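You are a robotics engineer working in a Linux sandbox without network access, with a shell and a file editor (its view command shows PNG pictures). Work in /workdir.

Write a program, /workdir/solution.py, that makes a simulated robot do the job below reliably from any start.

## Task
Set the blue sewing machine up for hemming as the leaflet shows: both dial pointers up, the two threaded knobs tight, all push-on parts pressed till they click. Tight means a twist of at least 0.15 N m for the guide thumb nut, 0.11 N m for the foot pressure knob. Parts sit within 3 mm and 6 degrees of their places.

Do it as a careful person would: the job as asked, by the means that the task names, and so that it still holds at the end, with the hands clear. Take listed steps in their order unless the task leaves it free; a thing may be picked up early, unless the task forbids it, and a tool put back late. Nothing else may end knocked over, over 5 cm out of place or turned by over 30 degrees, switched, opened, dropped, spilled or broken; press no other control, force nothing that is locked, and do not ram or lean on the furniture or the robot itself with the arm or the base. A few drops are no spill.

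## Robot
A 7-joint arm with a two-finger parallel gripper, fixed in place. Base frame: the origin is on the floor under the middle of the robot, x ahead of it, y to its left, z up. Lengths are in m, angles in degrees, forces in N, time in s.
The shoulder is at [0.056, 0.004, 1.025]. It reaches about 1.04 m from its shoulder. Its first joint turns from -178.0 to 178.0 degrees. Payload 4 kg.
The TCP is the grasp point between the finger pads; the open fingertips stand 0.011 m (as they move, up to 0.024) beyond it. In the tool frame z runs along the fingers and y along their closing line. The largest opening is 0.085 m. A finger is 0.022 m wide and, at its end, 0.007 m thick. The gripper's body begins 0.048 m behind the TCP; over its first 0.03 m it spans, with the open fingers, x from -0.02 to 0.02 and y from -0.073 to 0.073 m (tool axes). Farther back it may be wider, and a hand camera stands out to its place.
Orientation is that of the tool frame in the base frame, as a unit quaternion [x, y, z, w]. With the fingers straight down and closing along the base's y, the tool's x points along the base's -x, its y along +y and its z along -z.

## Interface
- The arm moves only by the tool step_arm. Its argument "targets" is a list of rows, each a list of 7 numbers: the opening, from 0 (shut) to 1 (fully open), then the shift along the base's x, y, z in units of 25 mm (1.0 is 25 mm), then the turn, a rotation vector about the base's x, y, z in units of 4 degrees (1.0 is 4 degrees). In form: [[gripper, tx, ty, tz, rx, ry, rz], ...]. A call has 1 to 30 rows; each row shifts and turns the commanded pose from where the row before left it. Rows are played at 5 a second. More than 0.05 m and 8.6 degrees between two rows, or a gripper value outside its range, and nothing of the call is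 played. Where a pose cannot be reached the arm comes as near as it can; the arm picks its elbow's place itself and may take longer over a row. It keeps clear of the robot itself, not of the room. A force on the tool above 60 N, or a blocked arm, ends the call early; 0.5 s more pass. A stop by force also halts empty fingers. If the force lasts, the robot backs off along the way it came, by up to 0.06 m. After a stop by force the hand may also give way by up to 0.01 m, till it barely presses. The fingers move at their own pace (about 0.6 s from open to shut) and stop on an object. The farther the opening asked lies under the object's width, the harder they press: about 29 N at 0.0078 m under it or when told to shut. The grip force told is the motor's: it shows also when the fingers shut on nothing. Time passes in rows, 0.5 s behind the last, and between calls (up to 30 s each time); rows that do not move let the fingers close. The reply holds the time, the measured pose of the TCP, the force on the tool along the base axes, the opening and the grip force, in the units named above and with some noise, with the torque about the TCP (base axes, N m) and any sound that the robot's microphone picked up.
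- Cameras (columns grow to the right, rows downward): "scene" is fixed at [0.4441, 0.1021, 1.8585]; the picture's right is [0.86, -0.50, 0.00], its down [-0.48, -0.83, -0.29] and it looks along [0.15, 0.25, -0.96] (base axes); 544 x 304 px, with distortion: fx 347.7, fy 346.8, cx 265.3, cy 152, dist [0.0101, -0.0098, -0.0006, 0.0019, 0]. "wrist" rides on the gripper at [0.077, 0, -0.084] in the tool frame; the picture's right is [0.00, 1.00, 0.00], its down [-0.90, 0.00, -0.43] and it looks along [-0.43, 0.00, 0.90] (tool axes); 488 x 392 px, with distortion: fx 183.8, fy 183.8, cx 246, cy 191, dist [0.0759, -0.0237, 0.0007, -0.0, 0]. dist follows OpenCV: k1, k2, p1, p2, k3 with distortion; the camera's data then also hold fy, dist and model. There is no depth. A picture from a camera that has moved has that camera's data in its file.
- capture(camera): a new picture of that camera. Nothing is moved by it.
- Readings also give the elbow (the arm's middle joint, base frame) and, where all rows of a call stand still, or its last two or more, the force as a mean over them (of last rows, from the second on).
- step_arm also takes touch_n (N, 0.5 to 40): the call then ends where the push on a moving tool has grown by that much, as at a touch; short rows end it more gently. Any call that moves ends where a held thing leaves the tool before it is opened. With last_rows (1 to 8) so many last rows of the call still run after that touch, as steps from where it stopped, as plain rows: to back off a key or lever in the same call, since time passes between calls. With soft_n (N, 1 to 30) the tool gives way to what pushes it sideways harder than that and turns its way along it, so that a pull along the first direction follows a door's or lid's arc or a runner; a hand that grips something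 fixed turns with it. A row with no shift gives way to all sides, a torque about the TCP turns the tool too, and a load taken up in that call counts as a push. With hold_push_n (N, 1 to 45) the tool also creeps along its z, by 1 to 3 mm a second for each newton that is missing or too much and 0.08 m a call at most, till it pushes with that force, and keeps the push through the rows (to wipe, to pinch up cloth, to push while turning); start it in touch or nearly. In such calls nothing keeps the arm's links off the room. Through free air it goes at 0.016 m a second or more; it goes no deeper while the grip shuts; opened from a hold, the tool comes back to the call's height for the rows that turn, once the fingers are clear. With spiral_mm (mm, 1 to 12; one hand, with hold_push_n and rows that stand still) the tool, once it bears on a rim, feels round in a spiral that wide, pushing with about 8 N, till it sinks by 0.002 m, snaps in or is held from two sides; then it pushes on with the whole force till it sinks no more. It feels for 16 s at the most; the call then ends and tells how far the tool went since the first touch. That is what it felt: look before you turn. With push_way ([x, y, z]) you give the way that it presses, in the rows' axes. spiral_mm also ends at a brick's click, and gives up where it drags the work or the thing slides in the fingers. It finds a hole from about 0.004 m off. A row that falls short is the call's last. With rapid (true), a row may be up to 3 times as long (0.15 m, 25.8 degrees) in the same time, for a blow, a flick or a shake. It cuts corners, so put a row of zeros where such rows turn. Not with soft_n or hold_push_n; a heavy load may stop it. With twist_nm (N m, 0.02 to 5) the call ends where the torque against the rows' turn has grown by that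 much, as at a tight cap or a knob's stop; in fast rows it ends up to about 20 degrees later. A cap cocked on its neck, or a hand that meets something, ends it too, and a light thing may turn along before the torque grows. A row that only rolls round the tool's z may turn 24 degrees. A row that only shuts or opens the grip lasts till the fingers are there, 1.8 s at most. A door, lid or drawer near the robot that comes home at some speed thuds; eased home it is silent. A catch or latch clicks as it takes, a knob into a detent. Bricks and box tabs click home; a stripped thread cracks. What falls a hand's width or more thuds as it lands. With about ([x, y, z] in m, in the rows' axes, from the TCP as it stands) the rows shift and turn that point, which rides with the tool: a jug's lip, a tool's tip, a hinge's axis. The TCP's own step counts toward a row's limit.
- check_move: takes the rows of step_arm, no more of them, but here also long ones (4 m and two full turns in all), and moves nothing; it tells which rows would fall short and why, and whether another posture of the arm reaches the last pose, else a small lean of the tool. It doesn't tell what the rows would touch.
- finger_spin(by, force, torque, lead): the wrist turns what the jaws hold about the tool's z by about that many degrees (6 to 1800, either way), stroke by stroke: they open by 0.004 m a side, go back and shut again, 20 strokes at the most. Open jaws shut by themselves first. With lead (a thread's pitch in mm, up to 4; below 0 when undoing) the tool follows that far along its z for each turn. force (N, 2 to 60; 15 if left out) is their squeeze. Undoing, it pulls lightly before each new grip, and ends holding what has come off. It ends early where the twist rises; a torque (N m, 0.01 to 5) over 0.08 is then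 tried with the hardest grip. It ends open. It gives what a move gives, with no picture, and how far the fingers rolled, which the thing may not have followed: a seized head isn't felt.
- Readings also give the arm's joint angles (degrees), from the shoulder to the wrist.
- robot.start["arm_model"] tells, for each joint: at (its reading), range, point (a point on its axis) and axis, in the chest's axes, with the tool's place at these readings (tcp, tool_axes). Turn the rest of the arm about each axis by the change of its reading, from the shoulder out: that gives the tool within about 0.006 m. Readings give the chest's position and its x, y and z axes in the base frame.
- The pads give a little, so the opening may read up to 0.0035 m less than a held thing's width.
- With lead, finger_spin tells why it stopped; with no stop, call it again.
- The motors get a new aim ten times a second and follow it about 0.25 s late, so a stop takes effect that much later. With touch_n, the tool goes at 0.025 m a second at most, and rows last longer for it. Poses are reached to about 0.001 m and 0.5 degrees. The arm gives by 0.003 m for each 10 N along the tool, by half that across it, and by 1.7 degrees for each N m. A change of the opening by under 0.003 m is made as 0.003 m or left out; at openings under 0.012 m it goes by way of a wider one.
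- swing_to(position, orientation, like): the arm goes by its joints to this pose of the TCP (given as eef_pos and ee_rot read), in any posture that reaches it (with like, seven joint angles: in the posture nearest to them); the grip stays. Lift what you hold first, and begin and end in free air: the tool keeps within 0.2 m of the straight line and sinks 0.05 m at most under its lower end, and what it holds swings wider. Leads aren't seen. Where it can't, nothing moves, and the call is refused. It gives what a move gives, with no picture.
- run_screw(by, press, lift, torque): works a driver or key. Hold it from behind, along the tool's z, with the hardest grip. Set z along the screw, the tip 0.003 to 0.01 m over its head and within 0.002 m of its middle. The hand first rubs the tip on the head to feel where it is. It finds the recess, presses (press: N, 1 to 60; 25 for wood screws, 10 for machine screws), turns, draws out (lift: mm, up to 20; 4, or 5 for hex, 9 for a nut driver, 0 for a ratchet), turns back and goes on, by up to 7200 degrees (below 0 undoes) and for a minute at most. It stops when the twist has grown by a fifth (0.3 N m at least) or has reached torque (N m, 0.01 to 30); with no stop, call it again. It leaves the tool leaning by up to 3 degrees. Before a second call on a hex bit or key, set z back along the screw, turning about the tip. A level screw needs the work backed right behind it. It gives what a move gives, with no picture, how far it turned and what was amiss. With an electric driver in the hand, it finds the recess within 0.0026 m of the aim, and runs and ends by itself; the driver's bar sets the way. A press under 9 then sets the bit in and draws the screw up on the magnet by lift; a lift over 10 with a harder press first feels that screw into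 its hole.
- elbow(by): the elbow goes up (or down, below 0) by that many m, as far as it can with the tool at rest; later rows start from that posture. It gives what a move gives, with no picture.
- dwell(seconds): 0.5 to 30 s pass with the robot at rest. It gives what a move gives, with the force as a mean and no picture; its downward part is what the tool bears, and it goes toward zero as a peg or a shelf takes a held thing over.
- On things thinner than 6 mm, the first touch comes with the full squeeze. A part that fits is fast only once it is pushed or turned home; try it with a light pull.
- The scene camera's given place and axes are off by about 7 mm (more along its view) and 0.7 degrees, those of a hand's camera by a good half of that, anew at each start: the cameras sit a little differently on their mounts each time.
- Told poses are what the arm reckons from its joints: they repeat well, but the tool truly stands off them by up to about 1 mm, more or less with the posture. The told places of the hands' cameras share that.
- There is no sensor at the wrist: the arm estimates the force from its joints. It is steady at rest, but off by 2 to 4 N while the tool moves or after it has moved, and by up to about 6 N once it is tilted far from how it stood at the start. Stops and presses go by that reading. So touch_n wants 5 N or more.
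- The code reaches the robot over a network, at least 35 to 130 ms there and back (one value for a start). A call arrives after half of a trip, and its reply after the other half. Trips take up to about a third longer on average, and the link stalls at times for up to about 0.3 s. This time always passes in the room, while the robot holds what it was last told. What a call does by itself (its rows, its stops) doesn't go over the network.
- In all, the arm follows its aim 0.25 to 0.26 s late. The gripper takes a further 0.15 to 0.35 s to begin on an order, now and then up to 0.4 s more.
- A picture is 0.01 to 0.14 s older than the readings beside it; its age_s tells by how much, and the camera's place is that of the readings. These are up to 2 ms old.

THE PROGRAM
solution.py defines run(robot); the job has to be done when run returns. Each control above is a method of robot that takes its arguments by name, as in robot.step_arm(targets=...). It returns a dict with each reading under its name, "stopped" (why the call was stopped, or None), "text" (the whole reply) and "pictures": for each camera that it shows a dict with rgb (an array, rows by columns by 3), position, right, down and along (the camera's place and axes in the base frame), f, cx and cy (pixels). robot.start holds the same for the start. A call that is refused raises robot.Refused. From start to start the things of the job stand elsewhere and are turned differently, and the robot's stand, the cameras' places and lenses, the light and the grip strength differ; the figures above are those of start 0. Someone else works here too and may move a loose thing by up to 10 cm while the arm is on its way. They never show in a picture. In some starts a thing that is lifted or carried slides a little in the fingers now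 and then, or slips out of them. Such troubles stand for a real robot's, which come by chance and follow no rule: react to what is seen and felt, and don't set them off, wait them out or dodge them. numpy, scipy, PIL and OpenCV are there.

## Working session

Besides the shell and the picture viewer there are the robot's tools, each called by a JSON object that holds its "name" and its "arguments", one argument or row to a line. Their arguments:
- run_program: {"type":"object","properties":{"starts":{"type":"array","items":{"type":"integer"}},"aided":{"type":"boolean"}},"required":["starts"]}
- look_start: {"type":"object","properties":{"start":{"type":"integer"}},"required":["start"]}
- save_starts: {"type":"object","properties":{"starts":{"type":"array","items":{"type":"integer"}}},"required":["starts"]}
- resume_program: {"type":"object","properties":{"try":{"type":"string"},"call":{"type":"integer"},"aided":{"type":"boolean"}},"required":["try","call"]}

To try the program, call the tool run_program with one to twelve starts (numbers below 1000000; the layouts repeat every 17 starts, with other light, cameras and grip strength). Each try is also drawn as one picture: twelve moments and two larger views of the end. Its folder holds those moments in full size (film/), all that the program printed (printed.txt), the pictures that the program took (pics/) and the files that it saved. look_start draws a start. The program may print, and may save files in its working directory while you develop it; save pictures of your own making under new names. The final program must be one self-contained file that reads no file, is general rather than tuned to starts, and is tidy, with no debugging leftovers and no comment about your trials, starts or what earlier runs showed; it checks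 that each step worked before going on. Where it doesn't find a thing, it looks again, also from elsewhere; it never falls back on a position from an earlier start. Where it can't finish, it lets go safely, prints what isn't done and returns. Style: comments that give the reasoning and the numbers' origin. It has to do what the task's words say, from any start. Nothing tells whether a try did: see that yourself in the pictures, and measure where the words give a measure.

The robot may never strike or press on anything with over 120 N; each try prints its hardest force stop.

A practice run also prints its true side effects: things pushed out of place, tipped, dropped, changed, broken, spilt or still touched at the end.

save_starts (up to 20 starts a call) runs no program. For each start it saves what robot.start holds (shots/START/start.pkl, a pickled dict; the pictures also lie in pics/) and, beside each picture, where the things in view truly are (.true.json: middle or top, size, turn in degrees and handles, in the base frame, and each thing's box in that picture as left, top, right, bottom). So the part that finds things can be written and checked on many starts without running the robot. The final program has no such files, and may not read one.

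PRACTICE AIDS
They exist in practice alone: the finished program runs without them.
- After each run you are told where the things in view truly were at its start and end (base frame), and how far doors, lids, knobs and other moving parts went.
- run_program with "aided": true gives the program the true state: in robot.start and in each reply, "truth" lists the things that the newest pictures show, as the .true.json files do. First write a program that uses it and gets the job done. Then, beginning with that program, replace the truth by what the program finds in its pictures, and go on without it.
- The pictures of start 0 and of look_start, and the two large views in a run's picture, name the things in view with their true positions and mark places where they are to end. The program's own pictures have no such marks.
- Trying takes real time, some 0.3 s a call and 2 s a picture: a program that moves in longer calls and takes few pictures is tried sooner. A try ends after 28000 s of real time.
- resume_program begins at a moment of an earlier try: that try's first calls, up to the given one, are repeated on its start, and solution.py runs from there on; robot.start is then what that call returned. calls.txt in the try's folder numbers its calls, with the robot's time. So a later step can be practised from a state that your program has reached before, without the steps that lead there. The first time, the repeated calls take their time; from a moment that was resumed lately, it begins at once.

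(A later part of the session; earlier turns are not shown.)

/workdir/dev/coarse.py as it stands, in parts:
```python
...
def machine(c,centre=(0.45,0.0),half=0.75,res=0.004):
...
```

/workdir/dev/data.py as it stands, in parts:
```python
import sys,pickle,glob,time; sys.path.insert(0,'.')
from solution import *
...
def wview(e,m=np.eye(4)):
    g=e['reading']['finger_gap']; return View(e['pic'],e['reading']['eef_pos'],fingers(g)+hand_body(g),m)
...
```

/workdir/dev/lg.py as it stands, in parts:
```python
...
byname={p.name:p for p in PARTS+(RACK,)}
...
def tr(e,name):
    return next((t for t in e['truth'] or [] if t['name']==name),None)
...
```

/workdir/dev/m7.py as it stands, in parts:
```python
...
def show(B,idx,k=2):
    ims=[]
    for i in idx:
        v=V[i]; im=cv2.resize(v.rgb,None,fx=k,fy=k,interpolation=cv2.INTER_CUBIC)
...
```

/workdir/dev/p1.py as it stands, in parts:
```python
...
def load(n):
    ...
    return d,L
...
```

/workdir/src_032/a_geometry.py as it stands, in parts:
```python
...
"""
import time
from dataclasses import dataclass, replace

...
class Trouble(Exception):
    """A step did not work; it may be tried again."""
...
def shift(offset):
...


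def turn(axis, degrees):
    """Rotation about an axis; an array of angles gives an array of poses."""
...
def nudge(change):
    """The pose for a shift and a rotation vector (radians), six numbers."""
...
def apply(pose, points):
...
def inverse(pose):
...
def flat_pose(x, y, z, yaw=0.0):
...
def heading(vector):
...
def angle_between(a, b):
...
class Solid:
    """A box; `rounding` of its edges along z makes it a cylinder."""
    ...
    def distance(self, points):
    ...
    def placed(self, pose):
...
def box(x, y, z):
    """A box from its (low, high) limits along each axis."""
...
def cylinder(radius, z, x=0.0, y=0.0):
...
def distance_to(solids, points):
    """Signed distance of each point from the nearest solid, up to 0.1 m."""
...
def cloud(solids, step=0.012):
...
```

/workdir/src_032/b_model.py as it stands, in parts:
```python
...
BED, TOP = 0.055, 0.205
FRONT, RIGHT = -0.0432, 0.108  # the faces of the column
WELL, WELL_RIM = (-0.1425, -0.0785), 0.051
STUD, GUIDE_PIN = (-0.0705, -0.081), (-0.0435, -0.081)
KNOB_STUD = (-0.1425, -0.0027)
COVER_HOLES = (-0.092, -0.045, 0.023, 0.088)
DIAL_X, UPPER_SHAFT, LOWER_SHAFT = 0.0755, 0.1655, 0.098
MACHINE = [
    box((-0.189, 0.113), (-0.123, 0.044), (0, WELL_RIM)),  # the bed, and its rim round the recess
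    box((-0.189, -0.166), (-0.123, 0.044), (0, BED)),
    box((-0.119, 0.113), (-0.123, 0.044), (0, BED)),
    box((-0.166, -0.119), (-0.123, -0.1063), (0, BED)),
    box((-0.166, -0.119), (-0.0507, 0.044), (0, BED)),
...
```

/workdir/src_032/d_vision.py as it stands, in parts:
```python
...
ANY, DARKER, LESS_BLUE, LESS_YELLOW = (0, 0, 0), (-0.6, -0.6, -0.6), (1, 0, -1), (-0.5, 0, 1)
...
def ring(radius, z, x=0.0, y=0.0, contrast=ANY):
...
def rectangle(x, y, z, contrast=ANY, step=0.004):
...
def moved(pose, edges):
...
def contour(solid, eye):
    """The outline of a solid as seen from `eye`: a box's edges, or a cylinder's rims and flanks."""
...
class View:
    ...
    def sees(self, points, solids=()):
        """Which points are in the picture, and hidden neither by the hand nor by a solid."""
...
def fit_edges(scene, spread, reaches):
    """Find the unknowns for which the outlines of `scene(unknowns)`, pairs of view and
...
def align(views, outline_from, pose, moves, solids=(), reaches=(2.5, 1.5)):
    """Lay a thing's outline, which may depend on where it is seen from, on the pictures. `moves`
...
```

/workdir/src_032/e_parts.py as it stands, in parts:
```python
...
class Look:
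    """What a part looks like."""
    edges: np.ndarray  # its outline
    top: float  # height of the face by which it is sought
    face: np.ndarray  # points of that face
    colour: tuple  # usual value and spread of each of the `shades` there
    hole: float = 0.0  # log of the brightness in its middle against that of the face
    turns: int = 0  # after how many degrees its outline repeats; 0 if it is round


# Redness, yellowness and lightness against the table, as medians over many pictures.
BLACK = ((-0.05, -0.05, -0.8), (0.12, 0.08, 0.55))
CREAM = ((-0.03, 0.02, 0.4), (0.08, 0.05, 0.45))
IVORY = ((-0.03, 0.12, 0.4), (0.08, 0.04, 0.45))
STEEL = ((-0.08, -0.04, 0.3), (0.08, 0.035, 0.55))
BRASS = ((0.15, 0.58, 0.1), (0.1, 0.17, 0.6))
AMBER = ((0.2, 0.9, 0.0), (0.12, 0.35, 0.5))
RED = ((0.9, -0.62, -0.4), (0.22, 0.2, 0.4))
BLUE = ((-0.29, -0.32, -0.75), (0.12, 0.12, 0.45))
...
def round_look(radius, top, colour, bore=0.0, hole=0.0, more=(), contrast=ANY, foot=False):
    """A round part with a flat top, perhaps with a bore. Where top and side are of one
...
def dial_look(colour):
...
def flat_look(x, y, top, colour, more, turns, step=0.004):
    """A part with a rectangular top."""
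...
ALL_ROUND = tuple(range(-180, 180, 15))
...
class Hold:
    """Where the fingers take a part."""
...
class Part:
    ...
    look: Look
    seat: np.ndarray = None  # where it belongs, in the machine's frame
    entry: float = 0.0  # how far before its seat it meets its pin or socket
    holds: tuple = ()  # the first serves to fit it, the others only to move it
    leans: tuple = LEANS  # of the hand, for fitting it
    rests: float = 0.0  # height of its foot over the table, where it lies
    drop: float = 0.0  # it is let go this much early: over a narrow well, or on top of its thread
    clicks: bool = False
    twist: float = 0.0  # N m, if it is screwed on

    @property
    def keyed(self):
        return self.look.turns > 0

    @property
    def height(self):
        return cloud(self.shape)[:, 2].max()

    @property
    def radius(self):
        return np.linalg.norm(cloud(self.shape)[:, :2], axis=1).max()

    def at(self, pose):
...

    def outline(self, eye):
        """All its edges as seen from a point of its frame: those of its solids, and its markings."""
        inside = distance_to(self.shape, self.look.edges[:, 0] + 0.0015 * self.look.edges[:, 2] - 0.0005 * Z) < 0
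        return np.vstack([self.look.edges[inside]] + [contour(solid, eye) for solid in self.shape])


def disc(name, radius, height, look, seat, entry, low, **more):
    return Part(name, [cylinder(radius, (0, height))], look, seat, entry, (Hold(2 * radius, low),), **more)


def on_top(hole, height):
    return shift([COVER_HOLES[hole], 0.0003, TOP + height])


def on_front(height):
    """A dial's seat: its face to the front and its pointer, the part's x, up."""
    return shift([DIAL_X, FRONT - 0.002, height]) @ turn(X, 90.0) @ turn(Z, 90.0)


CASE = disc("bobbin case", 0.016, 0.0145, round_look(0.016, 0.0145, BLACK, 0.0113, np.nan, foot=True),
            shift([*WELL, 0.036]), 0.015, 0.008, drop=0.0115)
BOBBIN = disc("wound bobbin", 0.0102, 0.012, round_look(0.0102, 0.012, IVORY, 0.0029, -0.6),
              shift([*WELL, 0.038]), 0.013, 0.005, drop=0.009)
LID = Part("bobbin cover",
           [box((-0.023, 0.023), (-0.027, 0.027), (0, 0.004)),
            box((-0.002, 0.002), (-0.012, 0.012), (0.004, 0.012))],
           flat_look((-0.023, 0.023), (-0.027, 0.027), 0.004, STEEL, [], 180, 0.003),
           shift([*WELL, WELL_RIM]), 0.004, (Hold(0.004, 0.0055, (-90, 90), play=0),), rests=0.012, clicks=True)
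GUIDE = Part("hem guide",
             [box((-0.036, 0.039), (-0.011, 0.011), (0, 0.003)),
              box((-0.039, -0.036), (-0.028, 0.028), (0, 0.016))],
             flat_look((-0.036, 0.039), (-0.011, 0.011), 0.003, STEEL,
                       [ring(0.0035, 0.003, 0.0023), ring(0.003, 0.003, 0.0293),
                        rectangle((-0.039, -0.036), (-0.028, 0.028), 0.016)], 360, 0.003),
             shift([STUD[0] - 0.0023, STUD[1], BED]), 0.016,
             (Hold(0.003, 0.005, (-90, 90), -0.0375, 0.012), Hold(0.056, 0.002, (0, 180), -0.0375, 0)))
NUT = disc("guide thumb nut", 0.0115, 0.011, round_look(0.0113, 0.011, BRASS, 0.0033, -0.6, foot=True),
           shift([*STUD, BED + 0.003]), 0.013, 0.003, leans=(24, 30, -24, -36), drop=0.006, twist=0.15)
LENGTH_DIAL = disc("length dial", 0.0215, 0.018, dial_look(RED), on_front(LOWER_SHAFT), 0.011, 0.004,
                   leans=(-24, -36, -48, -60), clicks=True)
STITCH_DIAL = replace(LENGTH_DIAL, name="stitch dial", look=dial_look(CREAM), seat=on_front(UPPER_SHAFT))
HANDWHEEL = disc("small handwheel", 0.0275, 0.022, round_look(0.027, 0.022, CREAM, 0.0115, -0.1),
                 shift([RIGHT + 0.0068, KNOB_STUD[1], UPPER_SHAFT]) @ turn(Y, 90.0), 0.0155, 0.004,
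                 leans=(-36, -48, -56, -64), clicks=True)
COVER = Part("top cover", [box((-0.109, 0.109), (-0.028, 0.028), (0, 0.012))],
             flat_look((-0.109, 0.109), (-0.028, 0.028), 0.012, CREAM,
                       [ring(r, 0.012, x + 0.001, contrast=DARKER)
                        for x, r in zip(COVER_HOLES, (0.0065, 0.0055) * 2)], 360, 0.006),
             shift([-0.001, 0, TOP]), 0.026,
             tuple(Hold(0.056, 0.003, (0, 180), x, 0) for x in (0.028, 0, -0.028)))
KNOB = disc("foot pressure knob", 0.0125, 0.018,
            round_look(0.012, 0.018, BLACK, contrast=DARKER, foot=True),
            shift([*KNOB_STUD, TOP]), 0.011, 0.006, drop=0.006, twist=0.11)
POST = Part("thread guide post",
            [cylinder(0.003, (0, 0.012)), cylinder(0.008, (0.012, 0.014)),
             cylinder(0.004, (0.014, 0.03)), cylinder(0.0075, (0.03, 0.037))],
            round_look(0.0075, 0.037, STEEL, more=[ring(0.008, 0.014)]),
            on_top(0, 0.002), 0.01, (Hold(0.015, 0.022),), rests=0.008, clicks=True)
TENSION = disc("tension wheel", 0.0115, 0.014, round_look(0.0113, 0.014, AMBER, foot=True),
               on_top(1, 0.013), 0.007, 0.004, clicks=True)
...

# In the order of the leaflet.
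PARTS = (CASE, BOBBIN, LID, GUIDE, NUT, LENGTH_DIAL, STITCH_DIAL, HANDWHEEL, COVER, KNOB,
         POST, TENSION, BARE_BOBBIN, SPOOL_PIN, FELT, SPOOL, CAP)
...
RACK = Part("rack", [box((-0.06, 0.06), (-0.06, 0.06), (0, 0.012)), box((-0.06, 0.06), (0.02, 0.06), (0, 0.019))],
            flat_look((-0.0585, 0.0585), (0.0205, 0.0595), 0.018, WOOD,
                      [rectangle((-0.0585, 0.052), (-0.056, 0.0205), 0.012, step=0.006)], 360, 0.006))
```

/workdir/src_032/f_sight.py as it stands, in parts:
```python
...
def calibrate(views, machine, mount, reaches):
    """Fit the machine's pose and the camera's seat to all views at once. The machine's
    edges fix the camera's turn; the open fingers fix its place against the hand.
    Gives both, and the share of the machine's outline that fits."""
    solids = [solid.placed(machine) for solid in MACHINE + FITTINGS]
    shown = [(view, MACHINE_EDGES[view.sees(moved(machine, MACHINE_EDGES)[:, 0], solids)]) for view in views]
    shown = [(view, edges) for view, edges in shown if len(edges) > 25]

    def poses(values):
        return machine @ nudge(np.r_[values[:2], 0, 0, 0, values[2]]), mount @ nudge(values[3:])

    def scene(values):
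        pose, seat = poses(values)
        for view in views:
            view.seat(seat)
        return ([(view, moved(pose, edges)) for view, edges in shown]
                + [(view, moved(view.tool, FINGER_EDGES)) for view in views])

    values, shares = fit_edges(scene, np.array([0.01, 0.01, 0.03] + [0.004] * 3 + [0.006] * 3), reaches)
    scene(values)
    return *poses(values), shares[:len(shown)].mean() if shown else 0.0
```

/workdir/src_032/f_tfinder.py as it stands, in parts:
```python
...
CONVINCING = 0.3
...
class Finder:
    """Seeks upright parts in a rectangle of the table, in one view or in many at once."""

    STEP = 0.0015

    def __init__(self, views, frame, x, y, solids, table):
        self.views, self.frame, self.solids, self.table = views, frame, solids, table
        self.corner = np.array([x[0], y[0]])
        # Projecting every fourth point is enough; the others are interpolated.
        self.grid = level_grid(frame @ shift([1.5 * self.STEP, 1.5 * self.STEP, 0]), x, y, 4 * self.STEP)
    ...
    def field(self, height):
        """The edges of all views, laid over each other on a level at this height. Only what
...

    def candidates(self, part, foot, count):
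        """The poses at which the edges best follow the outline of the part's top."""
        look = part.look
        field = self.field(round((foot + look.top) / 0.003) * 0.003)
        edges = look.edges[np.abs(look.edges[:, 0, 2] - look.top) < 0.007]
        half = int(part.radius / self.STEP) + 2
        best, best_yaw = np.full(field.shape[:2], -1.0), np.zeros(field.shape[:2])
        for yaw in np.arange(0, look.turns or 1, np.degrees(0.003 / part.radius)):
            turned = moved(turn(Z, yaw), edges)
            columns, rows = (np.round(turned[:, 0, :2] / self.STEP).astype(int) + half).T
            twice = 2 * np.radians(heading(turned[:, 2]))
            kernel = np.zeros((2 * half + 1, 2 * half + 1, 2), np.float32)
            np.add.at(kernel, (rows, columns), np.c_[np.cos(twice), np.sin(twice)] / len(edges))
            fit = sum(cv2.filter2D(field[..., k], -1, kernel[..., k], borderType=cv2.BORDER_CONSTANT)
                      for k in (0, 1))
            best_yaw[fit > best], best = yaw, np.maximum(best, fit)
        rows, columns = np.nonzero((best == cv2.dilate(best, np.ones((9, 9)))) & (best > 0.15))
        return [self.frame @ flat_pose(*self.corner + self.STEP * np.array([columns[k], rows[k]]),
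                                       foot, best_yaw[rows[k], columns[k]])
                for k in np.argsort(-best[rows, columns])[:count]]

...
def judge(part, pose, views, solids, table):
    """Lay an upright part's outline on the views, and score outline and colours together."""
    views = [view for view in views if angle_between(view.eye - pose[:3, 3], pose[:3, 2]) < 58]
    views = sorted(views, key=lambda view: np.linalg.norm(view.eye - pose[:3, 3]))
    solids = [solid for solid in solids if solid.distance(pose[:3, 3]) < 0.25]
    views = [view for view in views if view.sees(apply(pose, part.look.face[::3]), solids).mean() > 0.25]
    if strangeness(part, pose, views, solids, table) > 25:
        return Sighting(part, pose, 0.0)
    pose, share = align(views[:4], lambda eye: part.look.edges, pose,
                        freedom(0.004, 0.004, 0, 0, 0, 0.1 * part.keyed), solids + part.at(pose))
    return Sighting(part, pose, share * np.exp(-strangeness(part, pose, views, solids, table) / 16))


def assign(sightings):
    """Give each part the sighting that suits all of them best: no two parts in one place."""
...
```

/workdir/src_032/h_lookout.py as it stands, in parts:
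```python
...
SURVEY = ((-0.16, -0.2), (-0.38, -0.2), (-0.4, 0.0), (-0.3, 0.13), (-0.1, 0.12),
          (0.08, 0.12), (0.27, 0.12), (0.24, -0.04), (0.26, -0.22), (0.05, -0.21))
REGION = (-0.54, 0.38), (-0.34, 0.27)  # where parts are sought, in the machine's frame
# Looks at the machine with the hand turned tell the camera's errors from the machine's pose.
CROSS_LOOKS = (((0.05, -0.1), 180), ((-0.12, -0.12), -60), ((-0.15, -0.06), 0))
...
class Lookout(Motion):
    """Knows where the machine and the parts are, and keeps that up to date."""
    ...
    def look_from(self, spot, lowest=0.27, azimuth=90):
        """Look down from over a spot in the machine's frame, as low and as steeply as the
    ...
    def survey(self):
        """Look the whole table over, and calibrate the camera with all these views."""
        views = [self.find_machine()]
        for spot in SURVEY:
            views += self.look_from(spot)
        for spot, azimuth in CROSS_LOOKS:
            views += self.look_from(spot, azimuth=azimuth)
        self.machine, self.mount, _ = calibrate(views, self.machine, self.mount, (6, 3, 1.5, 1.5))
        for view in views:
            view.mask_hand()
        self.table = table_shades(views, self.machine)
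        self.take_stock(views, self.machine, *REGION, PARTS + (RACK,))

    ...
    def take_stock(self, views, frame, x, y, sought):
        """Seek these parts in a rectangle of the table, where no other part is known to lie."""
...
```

```bash
cd /workdir
python3 - <<'E'
import re
def sub(f,a,b,n=1):
    s=open(f).read(); assert s.count(a)>=1,(f,a); open(f,'w').write(s.replace(a,b) if n==0 else s.replace(a,b,n))
f='src/e_parts.py'
sub(f,'''    turns: int = 0  # after how many degrees its outline repeats; 0 if it is round
''','''    turns: int = 0  # after how many degrees its outline repeats; 0 if it is round
    depth: float = 0.007  # how far under `top` its edges count in a search
''')
sub(f,'''    twist: float = 0.0  # N m, if it is screwed on

''','''    twist: float = 0.0  # N m, if it is screwed on
    feel: tuple = None  # x and z of the spot where a fingertip can feel that it is seated
    falls: tuple = (90, 180)  # tilts about its y at which it rests, and looks other than upright
    waist: tuple = None  # x, z and width of the place where it is taken when it has fallen
    inner: np.ndarray = field(default_factory=lambda: np.eye(4))  # see `fallen`

''')
s=open(f).read(); a=s.index('    def outline(self, eye):'); b=s.index('def on_top(')
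s=s[:a]+'''    def outline(self, eye):
        """Its edges as seen from a point of its frame."""
        if abs(self.inner[2, 2]) > 0.999:
            return self.look.edges
        return np.vstack([contour(solid, eye) for solid in self.shape])


def disc(name, radius, height, look, seat, entry, low, **more):
    usual = dict(holds=(Hold(2 * radius, low),), feel=(0, height), waist=(0, height / 2, 2 * radius))
    return Part(name, look=look, seat=seat, entry=entry,
                **{"shape": [cylinder(radius, (0, height))], **usual, **more})


def reel(radius, core, height, flange):
    return [cylinder(radius, (0, flange)), cylinder(core, (flange, height - flange)),
            cylinder(radius, (height - flange, height))]


'''+s[b:]
a=s.index('CASE = disc('); b=s.index('# In the order of the leaflet.')
s=s[:a]+'''CASE = disc("bobbin case", 0.016, 0.0145, round_look(0.016, 0.0145, BLACK, 0.0113, np.nan, foot=True),
            shift([*WELL, 0.036]), 0.015, 0.008, drop=0.0115, feel=(0.0135, 0.0145))
BOBBIN = disc("wound bobbin", 0.0102, 0.012, round_look(0.0102, 0.012, IVORY, 0.0029, -0.6),
              shift([*WELL, 0.0375]), 0.0135, 0.005, drop=0.0095, falls=(90,))
LID = Part("bobbin cover",
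           [box((-0.023, 0.023), (-0.027, 0.027), (0, 0.004)),
            box((-0.002, 0.002), (-0.012, 0.012), (0.004, 0.012))],
           flat_look((-0.023, 0.023), (-0.027, 0.027), 0.004, STEEL, [], 180, 0.003),
           shift([*WELL, WELL_RIM]), 0.004, (Hold(0.004, 0.0055, (-90, 90), play=0),), rests=0.012,
           clicks=True, feel=(0, 0.012), falls=(159,), waist=(0, 0.002, 0.054))
GUIDE = Part("hem guide",
             [box((-0.036, 0.039), (-0.011, 0.011), (0, 0.003)),
              box((-0.039, -0.036), (-0.028, 0.028), (0, 0.016))],
             flat_look((-0.036, 0.039), (-0.011, 0.011), 0.003, STEEL,
                       [ring(0.0035, 0.003, 0.0023), ring(0.003, 0.003, 0.0293),
                        rectangle((-0.039, -0.036), (-0.028, 0.028), 0.016)], 360, 0.003),
             shift([STUD[0] - 0.0015, STUD[1], BED]), 0.016,
             (Hold(0.003, 0.005, (-90, 90), -0.0375, 0.012), Hold(0.056, 0.002, (0, 180), -0.0375, 0)),
             feel=(0.015, 0.003), falls=(190,), waist=(-0.0375, 0.008, 0.056))
NUT = disc("guide thumb nut", 0.0115, 0.011, round_look(0.0113, 0.011, BRASS, 0.0033, -0.6, foot=True),
           shift([*STUD, BED + 0.003]), 0.013, 0.003, leans=(24, 30, -24, -36), drop=0.006, twist=0.15,
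           feel=(-0.007, 0.011), falls=(90,))
LENGTH_DIAL = disc("length dial", 0.0215, 0.018, dial_look(RED), on_front(LOWER_SHAFT), 0.011, 0.004,
                   leans=(-24, -36, -48, -60), clicks=True)
STITCH_DIAL = replace(LENGTH_DIAL, name="stitch dial", look=dial_look(CREAM), seat=on_front(UPPER_SHAFT))
HANDWHEEL = disc("small handwheel", 0.0275, 0.022, round_look(0.027, 0.022, CREAM, 0.0115, -0.1),
                 shift([RIGHT + 0.0068, KNOB_STUD[1], UPPER_SHAFT]) @ turn(Y, 90.0), 0.0155, 0.004,
                 leans=(-36, -48, -56, -64), clicks=True)
COVER = Part("top cover", [box((-0.109, 0.109), (-0.028, 0.028), (0, 0.012))],
             flat_look((-0.109, 0.109), (-0.028, 0.028), 0.012, CREAM,
                       [ring(r, 0.012, x + 0.001, contrast=DARKER)
                        for x, r in zip(COVER_HOLES, (0.0065, 0.0055) * 2)], 360, 0.006),
             shift([-0.0014, 0.0003, TOP]), 0.026,
             tuple(Hold(0.056, 0.003, (0, 180), x, 0) for x in (0.028, 0, -0.028)),
             feel=(0.055, 0.012), falls=())
KNOB = disc("foot pressure knob", 0.0125, 0.018,
            round_look(0.012, 0.018, BLACK, contrast=DARKER, foot=True),
            shift([*KNOB_STUD, TOP]), 0.011, 0.006, drop=0.006, twist=0.11)
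POST = Part("thread guide post",
            [cylinder(0.003, (0, 0.012)), cylinder(0.008, (0.012, 0.014)),
             cylinder(0.004, (0.014, 0.03)), cylinder(0.0075, (0.03, 0.037))],
            round_look(0.0075, 0.037, STEEL, more=[ring(0.008, 0.014)]),
            on_top(0, 0.002), 0.01, (Hold(0.015, 0.022),), rests=0.008, clicks=True,
            feel=(0, 0.037), falls=(90,), waist=(0, 0.032, 0.015))
TENSION = disc("tension wheel", 0.0115, 0.014, round_look(0.0113, 0.014, AMBER, foot=True),
               on_top(1, 0.013), 0.007, 0.004, clicks=True)
BARE_BOBBIN = disc("bare steel bobbin", 0.01, 0.012, round_look(0.0101, 0.012, STEEL, 0.0029, -0.6),
                   on_top(3, 0.013), 0.013, 0.002, shape=reel(0.01, 0.005, 0.012, 0.0015),
                   feel=None, falls=(90,))
SPOOL_PIN = Part("spool pin",
                 [cylinder(0.003, (0, 0.012)), cylinder(0.009, (0.012, 0.014)),
                  cylinder(0.0033, (0.014, 0.075)), cylinder(0.002, (0.075, 0.087))],
                 replace(round_look(0.009, 0.014, CREAM, contrast=LESS_YELLOW), hole=np.nan),
                 on_top(2, 0.002), 0.01, (Hold(0.0065, 0.016, play=0),), rests=0.008, clicks=True,
                 feel=(0, 0.087), falls=(95.5,), waist=(0, 0.03, 0.0065))
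FELT = disc("spool felt", 0.016, 0.005, round_look(0.016, 0.005, RED, 0.0038, np.nan, foot=True),
            on_top(2, 0.015), 0.074, 0.0, holds=(Hold(0.032, 0.0003, play=0, on_corner=True),),
            rests=0.012, feel=None, falls=())
SPOOL = Part("hemming thread spool", reel(0.016, 0.0145, 0.056, 0.003),
             round_look(0.016, 0.056, IVORY, 0.0036, -0.6),
             on_top(2, 0.02), 0.069, (Hold(0.032, 0.03), Hold(0.032, 0.042)),
             falls=(90,), waist=(0, 0.028, 0.0305))
CAP = Part("spool cap", [cylinder(0.0167, (0, 0.004)), cylinder(0.0075, (0.004, 0.014))],
           replace(round_look(0.0165, 0.004, BLUE, more=[ring(0.0023, 0.014, contrast=DARKER)]), hole=np.nan),
           on_top(2, 0.076), 0.011, (Hold(0.015, 0.005),), clicks=True,
           feel=(0, 0.014), falls=(132.6, 180), waist=(0, 0.002, 0.0334))

'''+s[b:]
s+='''

def fallen(part, tilt):
    """A part that has tipped over about its y, described as a part of its own. Its frame
    stands level under the waist, and `inner` is the pose of the true part in it."""
    x, z, width = part.waist
    inner = turn(Y, float(tilt)) @ shift([-x, 0, -z])
    rise = -cloud(part.at(inner))[:, 2].min()
    inner = shift(rise * Z) @ inner
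    shape = part.at(inner)
    if tilt == 180:  # all but the case show their socket underneath
        socket = (0.0033, -0.6) if part is not CASE else (0.0, 0.0)
        look = round_look(width / 2 - 0.0003, part.height, part.look.colour, *socket,
                          foot=part in (CASE, KNOB, TENSION))
    else:
        edges = np.vstack([contour(solid, 0.3 * Z) for solid in shape])
        above = edges[:, 0] + np.arange(0.002, 0.03, 0.002)[:, None, None] * Z
        edges = edges[(distance_to(shape, above).min(0) > -0.0006) & (abs(edges[:, 1, 2]) < 0.7)]
        # Points well inside it show its colour from wherever it is seen.
        core = cloud([Solid(solid.frame, solid.half / 2, solid.rounding / 2) for solid in shape], 0.005)
        look = Look(edges, edges[:, 0, 2].max(), core, part.look.colour, np.nan, 360, 1.0)
    hold = Hold(width, max(0.0015, rise - 0.01), ALL_ROUND if tilt == 180 else (0, 180), play=0)
    return replace(part, shape=shape, look=look, holds=(hold,), inner=inner, rests=0.0)


STANCES = {part: [part] + [fallen(part, tilt) for tilt in part.falls] for part in PARTS}


def stance_of(part, pose):
    """The way in which a part lies at this pose, and the level frame of that stance."""
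    tilt = angle_between(pose[:3, 2], Z)
    stance = min(STANCES[part], key=lambda stance: abs(angle_between(stance.inner[:3, 2], Z) - tilt))
    return stance, pose @ inverse(stance.inner)
'''
open(f,'w').write(s)
sub('src/a_geometry.py','from dataclasses import dataclass, replace','from dataclasses import dataclass, field, replace')
sub('src/a_geometry.py','import time\n','')
sub('dev/data.py','import sys,pickle,glob,time','import sys,pickle,glob,time')

f='src/f_sight.py'
sub(f,'''        return machine @ nudge(np.r_[values[:2], 0, 0, 0, values[2]]), mount @ nudge(values[3:])''',
'''        return machine @ nudge(np.r_[values[:3], 0, 0, values[3]]), mount @ nudge(values[4:])''')
sub(f,'''    values, shares = fit_edges(scene, np.array([0.01, 0.01, 0.03] + [0.004] * 3 + [0.006] * 3), reaches)''',
'''    # The arm's reckoning of heights is off by up to 2 mm, which only many views can show.
    spread = [0.01, 0.01, 0.002 if len(views) > 1 else 1e-5, 0.03] + [0.004] * 3 + [0.006] * 3
    values, shares = fit_edges(scene, np.array(spread), reaches)''')

f='src/f_tfinder.py'
s=open(f).read(); a=s.index('    def candidates('); b=s.index('        rows, columns = np.nonzero((best ==')
s=s[:a]+'''    def candidates(self, part, foot, count):
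        """The poses at which the edges best follow the outline of the part's top."""
        look = part.look
        edges = look.edges[np.abs(look.edges[:, 0, 2] - look.top) < look.depth]
        under = np.trunc((look.top - edges[:, 0, 2]) / 0.007) * 0.009
        levels = np.round((foot + look.top - under) / 0.003) * 0.003
        half = int(part.radius / self.STEP) + 2
        best, best_yaw = np.full(self.field(levels[0]).shape[:2], -1.0), 0.0
        for yaw in np.arange(0, look.turns or 1, np.degrees(0.003 / part.radius)):
            fit = 0
            for level in set(levels):
                turned = moved(turn(Z, yaw), edges[levels == level])
                columns, rows = (np.round(turned[:, 0, :2] / self.STEP).astype(int) + half).T
                twice = 2 * np.radians(heading(turned[:, 1]) + 90)
                kernel = np.zeros((2 * half + 1, 2 * half + 1, 2), np.float32)
                np.add.at(kernel, (rows, columns), np.c_[np.cos(twice), np.sin(twice)] / len(edges))
                fit += sum(cv2.filter2D(self.field(level)[..., k], -1, kernel[..., k],
                                        borderType=cv2.BORDER_CONSTANT) for k in (0, 1))
            best_yaw, best = np.where(fit > best, yaw, best_yaw), np.maximum(best, fit)
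'''+s[b:]
s=s.replace('align(views[:4], lambda eye: part.look.edges, pose,','align(views[:4], part.outline, pose,').replace("Seeks upright parts in a rectangle of the table, in one view","Seeks parts in a level rectangle, in one view").replace("Lay an upright part's outline","Lay a part's outline")
open(f,'w').write(s)

f='src/h_lookout.py'
s=open(f).read(); a=s.index('        self.take_stock(views, self.machine, *REGION, PARTS + (RACK,))')
s=s[:a]+'''        finder = Finder(views, self.machine, *REGION, [solid.placed(self.machine) for solid in MACHINE], self.table)
        self.places = assign([sighting for part in (*PARTS, RACK) for foot in {part.rests, 0.0}
                              for sighting in finder.search(part, foot)])

    def lose(self, part, where):
        self.places.pop(part, None)
        self.last_seen[part] = where
        if part in self.fitted:
            self.fitted.remove(part)

    def take_as_fitted(self, part):
        self.places[part] = self.machine @ part.seat
        self.fitted.append(part)

    def screens(self, part, ground):
        """What may hide a part that lies at the height of `ground` from the camera."""
        solids = [solid.placed(self.machine) for solid in MACHINE] + [
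            solid for other, pose in self.places.items() if other is not part for solid in other.at(pose)]
        return [solid for solid in solids if cloud([solid], 1.0)[:, 2].max() > ground + 0.003]

    def sight(self, part, views, table):
        """The best sighting of a part, however it lies: on this piece of the table, on the machine,
        on the rack or on the top cover."""
        decks = [solid.placed(self.machine) for solid in (table, *MACHINE_DECKS)] + [
            solid for other in (RACK, COVER) if other in self.places for solid in other.at(self.places[other])]
        seat = self.machine @ part.seat
        sightings = [judge(part, seat, views, self.screens(part, seat[2, 3] + part.height), self.table)]
        for deck in decks:
            frame, reach = deck.frame @ shift(deck.half[2] * Z), deck.half[:2] + part.radius + 0.01
            finder = Finder(views, frame, *np.c_[-reach, reach], self.screens(part, frame[2, 3]), self.table)
            # The post and the spool pin stand only in the rack's holes.
            foot = self.machine[2, 3] + part.rests - frame[2, 3] if part in (POST, SPOOL_PIN) else 0.0
            for stance in STANCES[part] if foot > -0.02 else STANCES[part][1:]:
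                sightings += [sighting for sighting in finder.search(stance, foot * (stance is part), 12)
                              if deck.distance(sighting.pose[:3, 3]) < 0.004 + abs(foot)]
        # Where two stances look alike, the upright one is the likelier.
        return max(sightings, key=lambda sighting: sighting.score * (1 if sighting.part is part else 0.85))

    def search(self, part):
        """Seek a lost part from three sides round where it went missing, and then everywhere."""
        x, y, z = apply(inverse(self.machine), self.last_seen.get(part, self.machine[:3, 3]))
        lowest = 0.38 if z > TOP and MACHINE_DECKS[1].distance(np.array([x, y, TOP])) < 0.03 else 0.27
        views = [view for offset in ((0, -0.06), (-0.07, 0.05), (0.07, 0.05))
                 for view in self.look_from(np.clip(np.add((x, y), offset), (-0.6, -0.24), (0.3, 0.13)), lowest)]
        best = self.sight(part, views, box((x - 0.15, x + 0.15), (y - 0.15, y + 0.15), (-0.01, 0)))
        if best.score < 1.5 * CONVINCING:
            views += [view for spot in SURVEY + FAR_LOOKS for view in self.look_from(spot)]
            views += [view for spot in TOP_LOOKS for view in self.look_from(spot, 0.38)]
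            best = self.sight(part, views, WHOLE_TABLE)
        if best.score < CONVINCING:
            raise Trouble("it was not found")
        self.places[part] = best.pose @ best.part.inner
        if np.linalg.norm((inverse(self.machine @ part.seat) @ self.places[part])[:3, 3] * [1, 1, 0.2]) < 0.004:
            self.take_as_fitted(part)

    def spot_again(self, part, view):
        """The pose of a loose part as this view shows it, or None if it is not where it was.
        Where the view cannot tell, the known pose stands."""
        stance, frame = stance_of(part, self.places[part])
        screens = [solid for solid in self.screens(part, frame[2, 3] + 0.012)]
        if (angle_between(view.eye - frame[:3, 3], Z) > 55
                or view.sees(apply(frame, stance.look.face), screens).mean() < 0.4):
            return self.places[part]
        best = judge(stance, frame, [view], screens, self.table)
        if best.score < 2 * CONVINCING:
            span = (-stance.radius - 0.02, stance.radius + 0.02)
            others = [sighting for sighting in Finder([view], frame, span, span, screens, self.table).search(stance, 0.0)
                      if np.linalg.norm(sighting.pose[:3, 3] - frame[:3, 3]) < 0.012
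                      and sighting.score > best.score + 0.1]
            best = others[0] if others else best
        if best.score < 0.6 * CONVINCING:
            return None
        return (best.pose if stance.keyed else flat_pose(*best.pose[:3, 3], heading(frame[:3, 0]))) @ stance.inner
'''
s=s.replace('''# Looks at the machine with the hand turned''','''# A part that has fallen may roll farther, or stay on the machine.
FAR_LOOKS, TOP_LOOKS = ((-0.6, -0.15), (-0.6, 0.08), (-0.05, -0.14)), ((-0.12, -0.03), (0.06, -0.03))
WHOLE_TABLE = box((-0.75, 0.42), (-0.31, 0.35), (-0.01, 0))
MACHINE_DECKS = (box((-0.189, 0.113), (-0.123, 0.044), (0, BED)), box((-0.169, RIGHT), (FRONT, 0.037), (BED, TOP)))
# Looks at the machine with the hand turned''')
open(f,'w').write(s)
E
cat > dev/s1.py <<'E'
# s1.py k n : search on the artificial drops (part k of n)
from lg import *
T=[]
for f in sorted(glob.glob('runs/033_start*/log.pkl'))[int(sys.argv[1])::int(sys.argv[2])]:
    d=pickle.load(open(f,'rb')); n=f.split('start')[1][:-8]; M=d['machine']; Mi=inverse(M)
    V={i:wview(e,d['mount']) for i,e in enumerate(d['log']) if 'fallen' in e['tag']}
    for p in PARTS:
        idx=[i for i in V if tr(d['log'][i],p.name) and i>=min([j for j,e in enumerate(d['log']) if e['held']==p.name or (e['part']==p.name and 'pick' in e['tag'])]+[999])]
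        if not idx: continue
        t=tr(d['log'][idx[-1]],p.name); c=np.array(t['centre'])
        if c[2]<.7 or (t['tilt']<5 and c[2]<.78): continue
        idx=[i for i in idx if np.linalg.norm(np.array(tr(d['log'][i],p.name)['centre'])-c)<.002 and V[i].sees(c[None]+.005*Z,[s.placed(M) for s in MACHINE])[0] and angle_between(V[i].eye-c,Z)<42]
        idx=sorted(idx,key=lambda i:np.linalg.norm(V[i].eye-c))[:3]
        if len(idx)<2: continue
        L_=Lookout.__new__(Lookout); L_.machine=M; L_.table=d['table']; L_.fitted=[]; e=d['log'][idx[0]]
        L_.places={byname[k]:P for k,P in e['places'].items() if k!=p.name and k in byname and (k=='rack' or (tr(e,k) and tr(e,k)['tilt']<5 and np.linalg.norm(tr(e,k)['centre'][:2]-P[:2,3])<.004))}
        x,y,_=apply(Mi,c); t0=time.time(); b=L_.sight(p,[V[i] for i in idx],box((x-.15,x+.15),(y-.15,y+.15),(-.01,0)))
        P=b.pose@b.part.inner; cl=cloud(p.shape); err=(apply(P,(cl.max(0)+cl.min(0))/2)-c)*1e3
        print(n,p.name[-9:],f"t{t['tilt']} z{(c[2]-.74)*1e3:.0f} v{len(idx)} -> t{angle_between(P[:3,2],Z):.0f} s{b.score:.2f}",err.round().astype(int) ,'' if np.abs(err).max()<5 else 'BAD',f"{time.time()-t0:.0f}s",flush=True)
E
dev/build.sh; export OMP_NUM_THREADS=1 OPENBLAS_NUM_THREADS=1; (python3 dev/s1.py 0 2 > v/s0.txt 2>&1 & python3 dev/s1.py 1 2 > v/s1.txt 2>&1; wait); cat v/s0.txt v/s1.txt | sort -k2,3
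```

```text
17 bbin case t25 z13 v2 -> t90 s0.46 [22 94  2] BAD 4s
20 bbin case t180 z7 v3 -> t180 s0.82 [ 1 -2  0]  7s
22 bbin case t90 z221 v3 -> t90 s0.76 [ 0  0 -1]  6s
20 bin cover t159 z10 v3 -> t0 s0.67 [ 202 -309    8] BAD 12s
23 bin cover t169 z213 v3 -> t0 s0.58 [ -81   53 -152] BAD 14s
26 bin cover t0 z61 v3 -> t0 s0.82 [ 59 191   0] BAD 12s
17 ead spool t90 z16 v3 -> t90 s0.54 [-1  0 -1]  12s
18 ead spool t91 z28 v3 -> t90 s0.40 [ 0  3 -1]  11s
20 ead spool t90 z16 v3 -> t90 s0.39 [ 0 -1 -1]  16s
23 ead spool t180 z28 v3 -> t0 s0.93 [ 0 -1  0]  14s
18 el bobbin t90 z10 v3 -> t90 s0.27 [-119   52    0] BAD 3s
22 el bobbin t180 z6 v3 -> t0 s0.88 [2 1 0]  3s
23 el bobbin t180 z6 v3 -> t0 s0.87 [1 0 0]  3s
26 el bobbin t180 z6 v2 -> t90 s0.66 [-21 547  16] BAD 3s
20 handwheel t180 z11 v3 -> t0 s0.49 [-2 -1  0]  7s
17 handwheel t6 z221 v3 -> t90 s0.38 [-189  -87 -182] BAD 9s
23 handwheel t90 z27 v3 -> t90 s0.74 [1 1 0]  9s
17 hem guide t90 z19 v3 -> t0 s0.39 [203  -4  44] BAD 28s
18 hem guide t18 z20 v3 -> t170 s0.61 [-2  0 -5] BAD 27s
20 hem guide t174 z18 v3 -> t170 s0.51 [-2  3 -3]  27s
23 hem guide t179 z7 v3 -> t0 s0.39 [-1  2  1]  22s
17 ion wheel t180 z62 v3 -> t180 s0.59 [0 0 0]  4s
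23 ion wheel t90 z12 v3 -> t90 s0.46 [ 1  0 -1]  5s
26 ion wheel t90 z12 v3 -> t90 s0.63 [ 0  0 -1]  4s
18 itch dial t0 z64 v3 -> t0 s0.82 [ 1 -2  0]  9s
23 itch dial t90 z22 v3 -> t90 s0.52 [-2 -1 -1]  10s
22 nd bobbin t180 z6 v3 -> t0 s0.94 [1 0 0]  2s
23 nd bobbin t0 z61 v3 -> t0 s0.92 [0 0 0]  3s
23 ngth dial t90 z22 v3 -> t90 s0.60 [ 1  0 -1]  7s
17 pool felt t180 z2 v3 -> t0 s0.71 [0 2 0]  1s
22 pool felt t26 z214 v3 -> t0 s0.33 [ 0 -1 -7] BAD 0s
23 pool felt t0 z57 v3 -> t0 s0.71 [1 0 0]  1s
26 pool felt t17 z11 v3 -> t0 s0.49 [ 1 -1  3]  1s
20 spool cap t132 z66 v3 -> t133 s0.69 [-1 -1 -1]  8s
23 spool cap t175 z8 v2 -> t180 s0.66 [ 1  0 -1]  6s
26 spool cap t24 z218 v3 -> t0 s0.34 [ 1 -1 -6] BAD 8s
17 spool pin t90 z3 v2 -> t96 s0.50 [ 0 -2  3]  10s
18 spool pin t95 z6 v3 -> t96 s0.57 [ 1 -2  0]  10s
20 spool pin t95 z6 v3 -> t96 s0.61 [-1  1  0]  12s
22 spool pin t95 z6 v3 -> t96 s0.68 [1 0 0]  10s
23 spool pin t95 z6 v3 -> t96 s0.59 [1 0 0]  16s
26 spool pin t83 z13 v3 -> t95 s0.38 [129 237   5] BAD 11s
17 sure knob t90 z13 v3 -> t90 s0.64 [-1  1 -1]  3s
18 sure knob t90 z12 v3 -> t90 s0.56 [ 0 -1  0]  4s
26 sure knob t90 z12 v3 -> t90 s0.34 [142  90 205] BAD 4s
18 thumb nut t180 z60 v3 -> t0 s0.60 [ 0 -1  0]  3s
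20 thumb nut t180 z5 v3 -> t0 s0.50 [-2  0  0]  3s
23 thumb nut t90 z11 v3 -> t90 s0.46 [ 0 -1  0]  2s
17 uide post t89 z12 v3 -> t0 s0.26 [-112  -71   14] BAD 5s
18 uide post t90 z8 v3 -> t90 s0.33 [  6 -12   0] BAD 6s
20 uide post t90 z63 v3 -> t90 s0.35 [-126   79  -55] BAD 6s
22 uide post t90 z8 v3 -> t90 s0.36 [  61 -110    0] BAD 5s
23 uide post t90 z8 v3 -> t90 s0.31 [-123  171  205] BAD 8s
```

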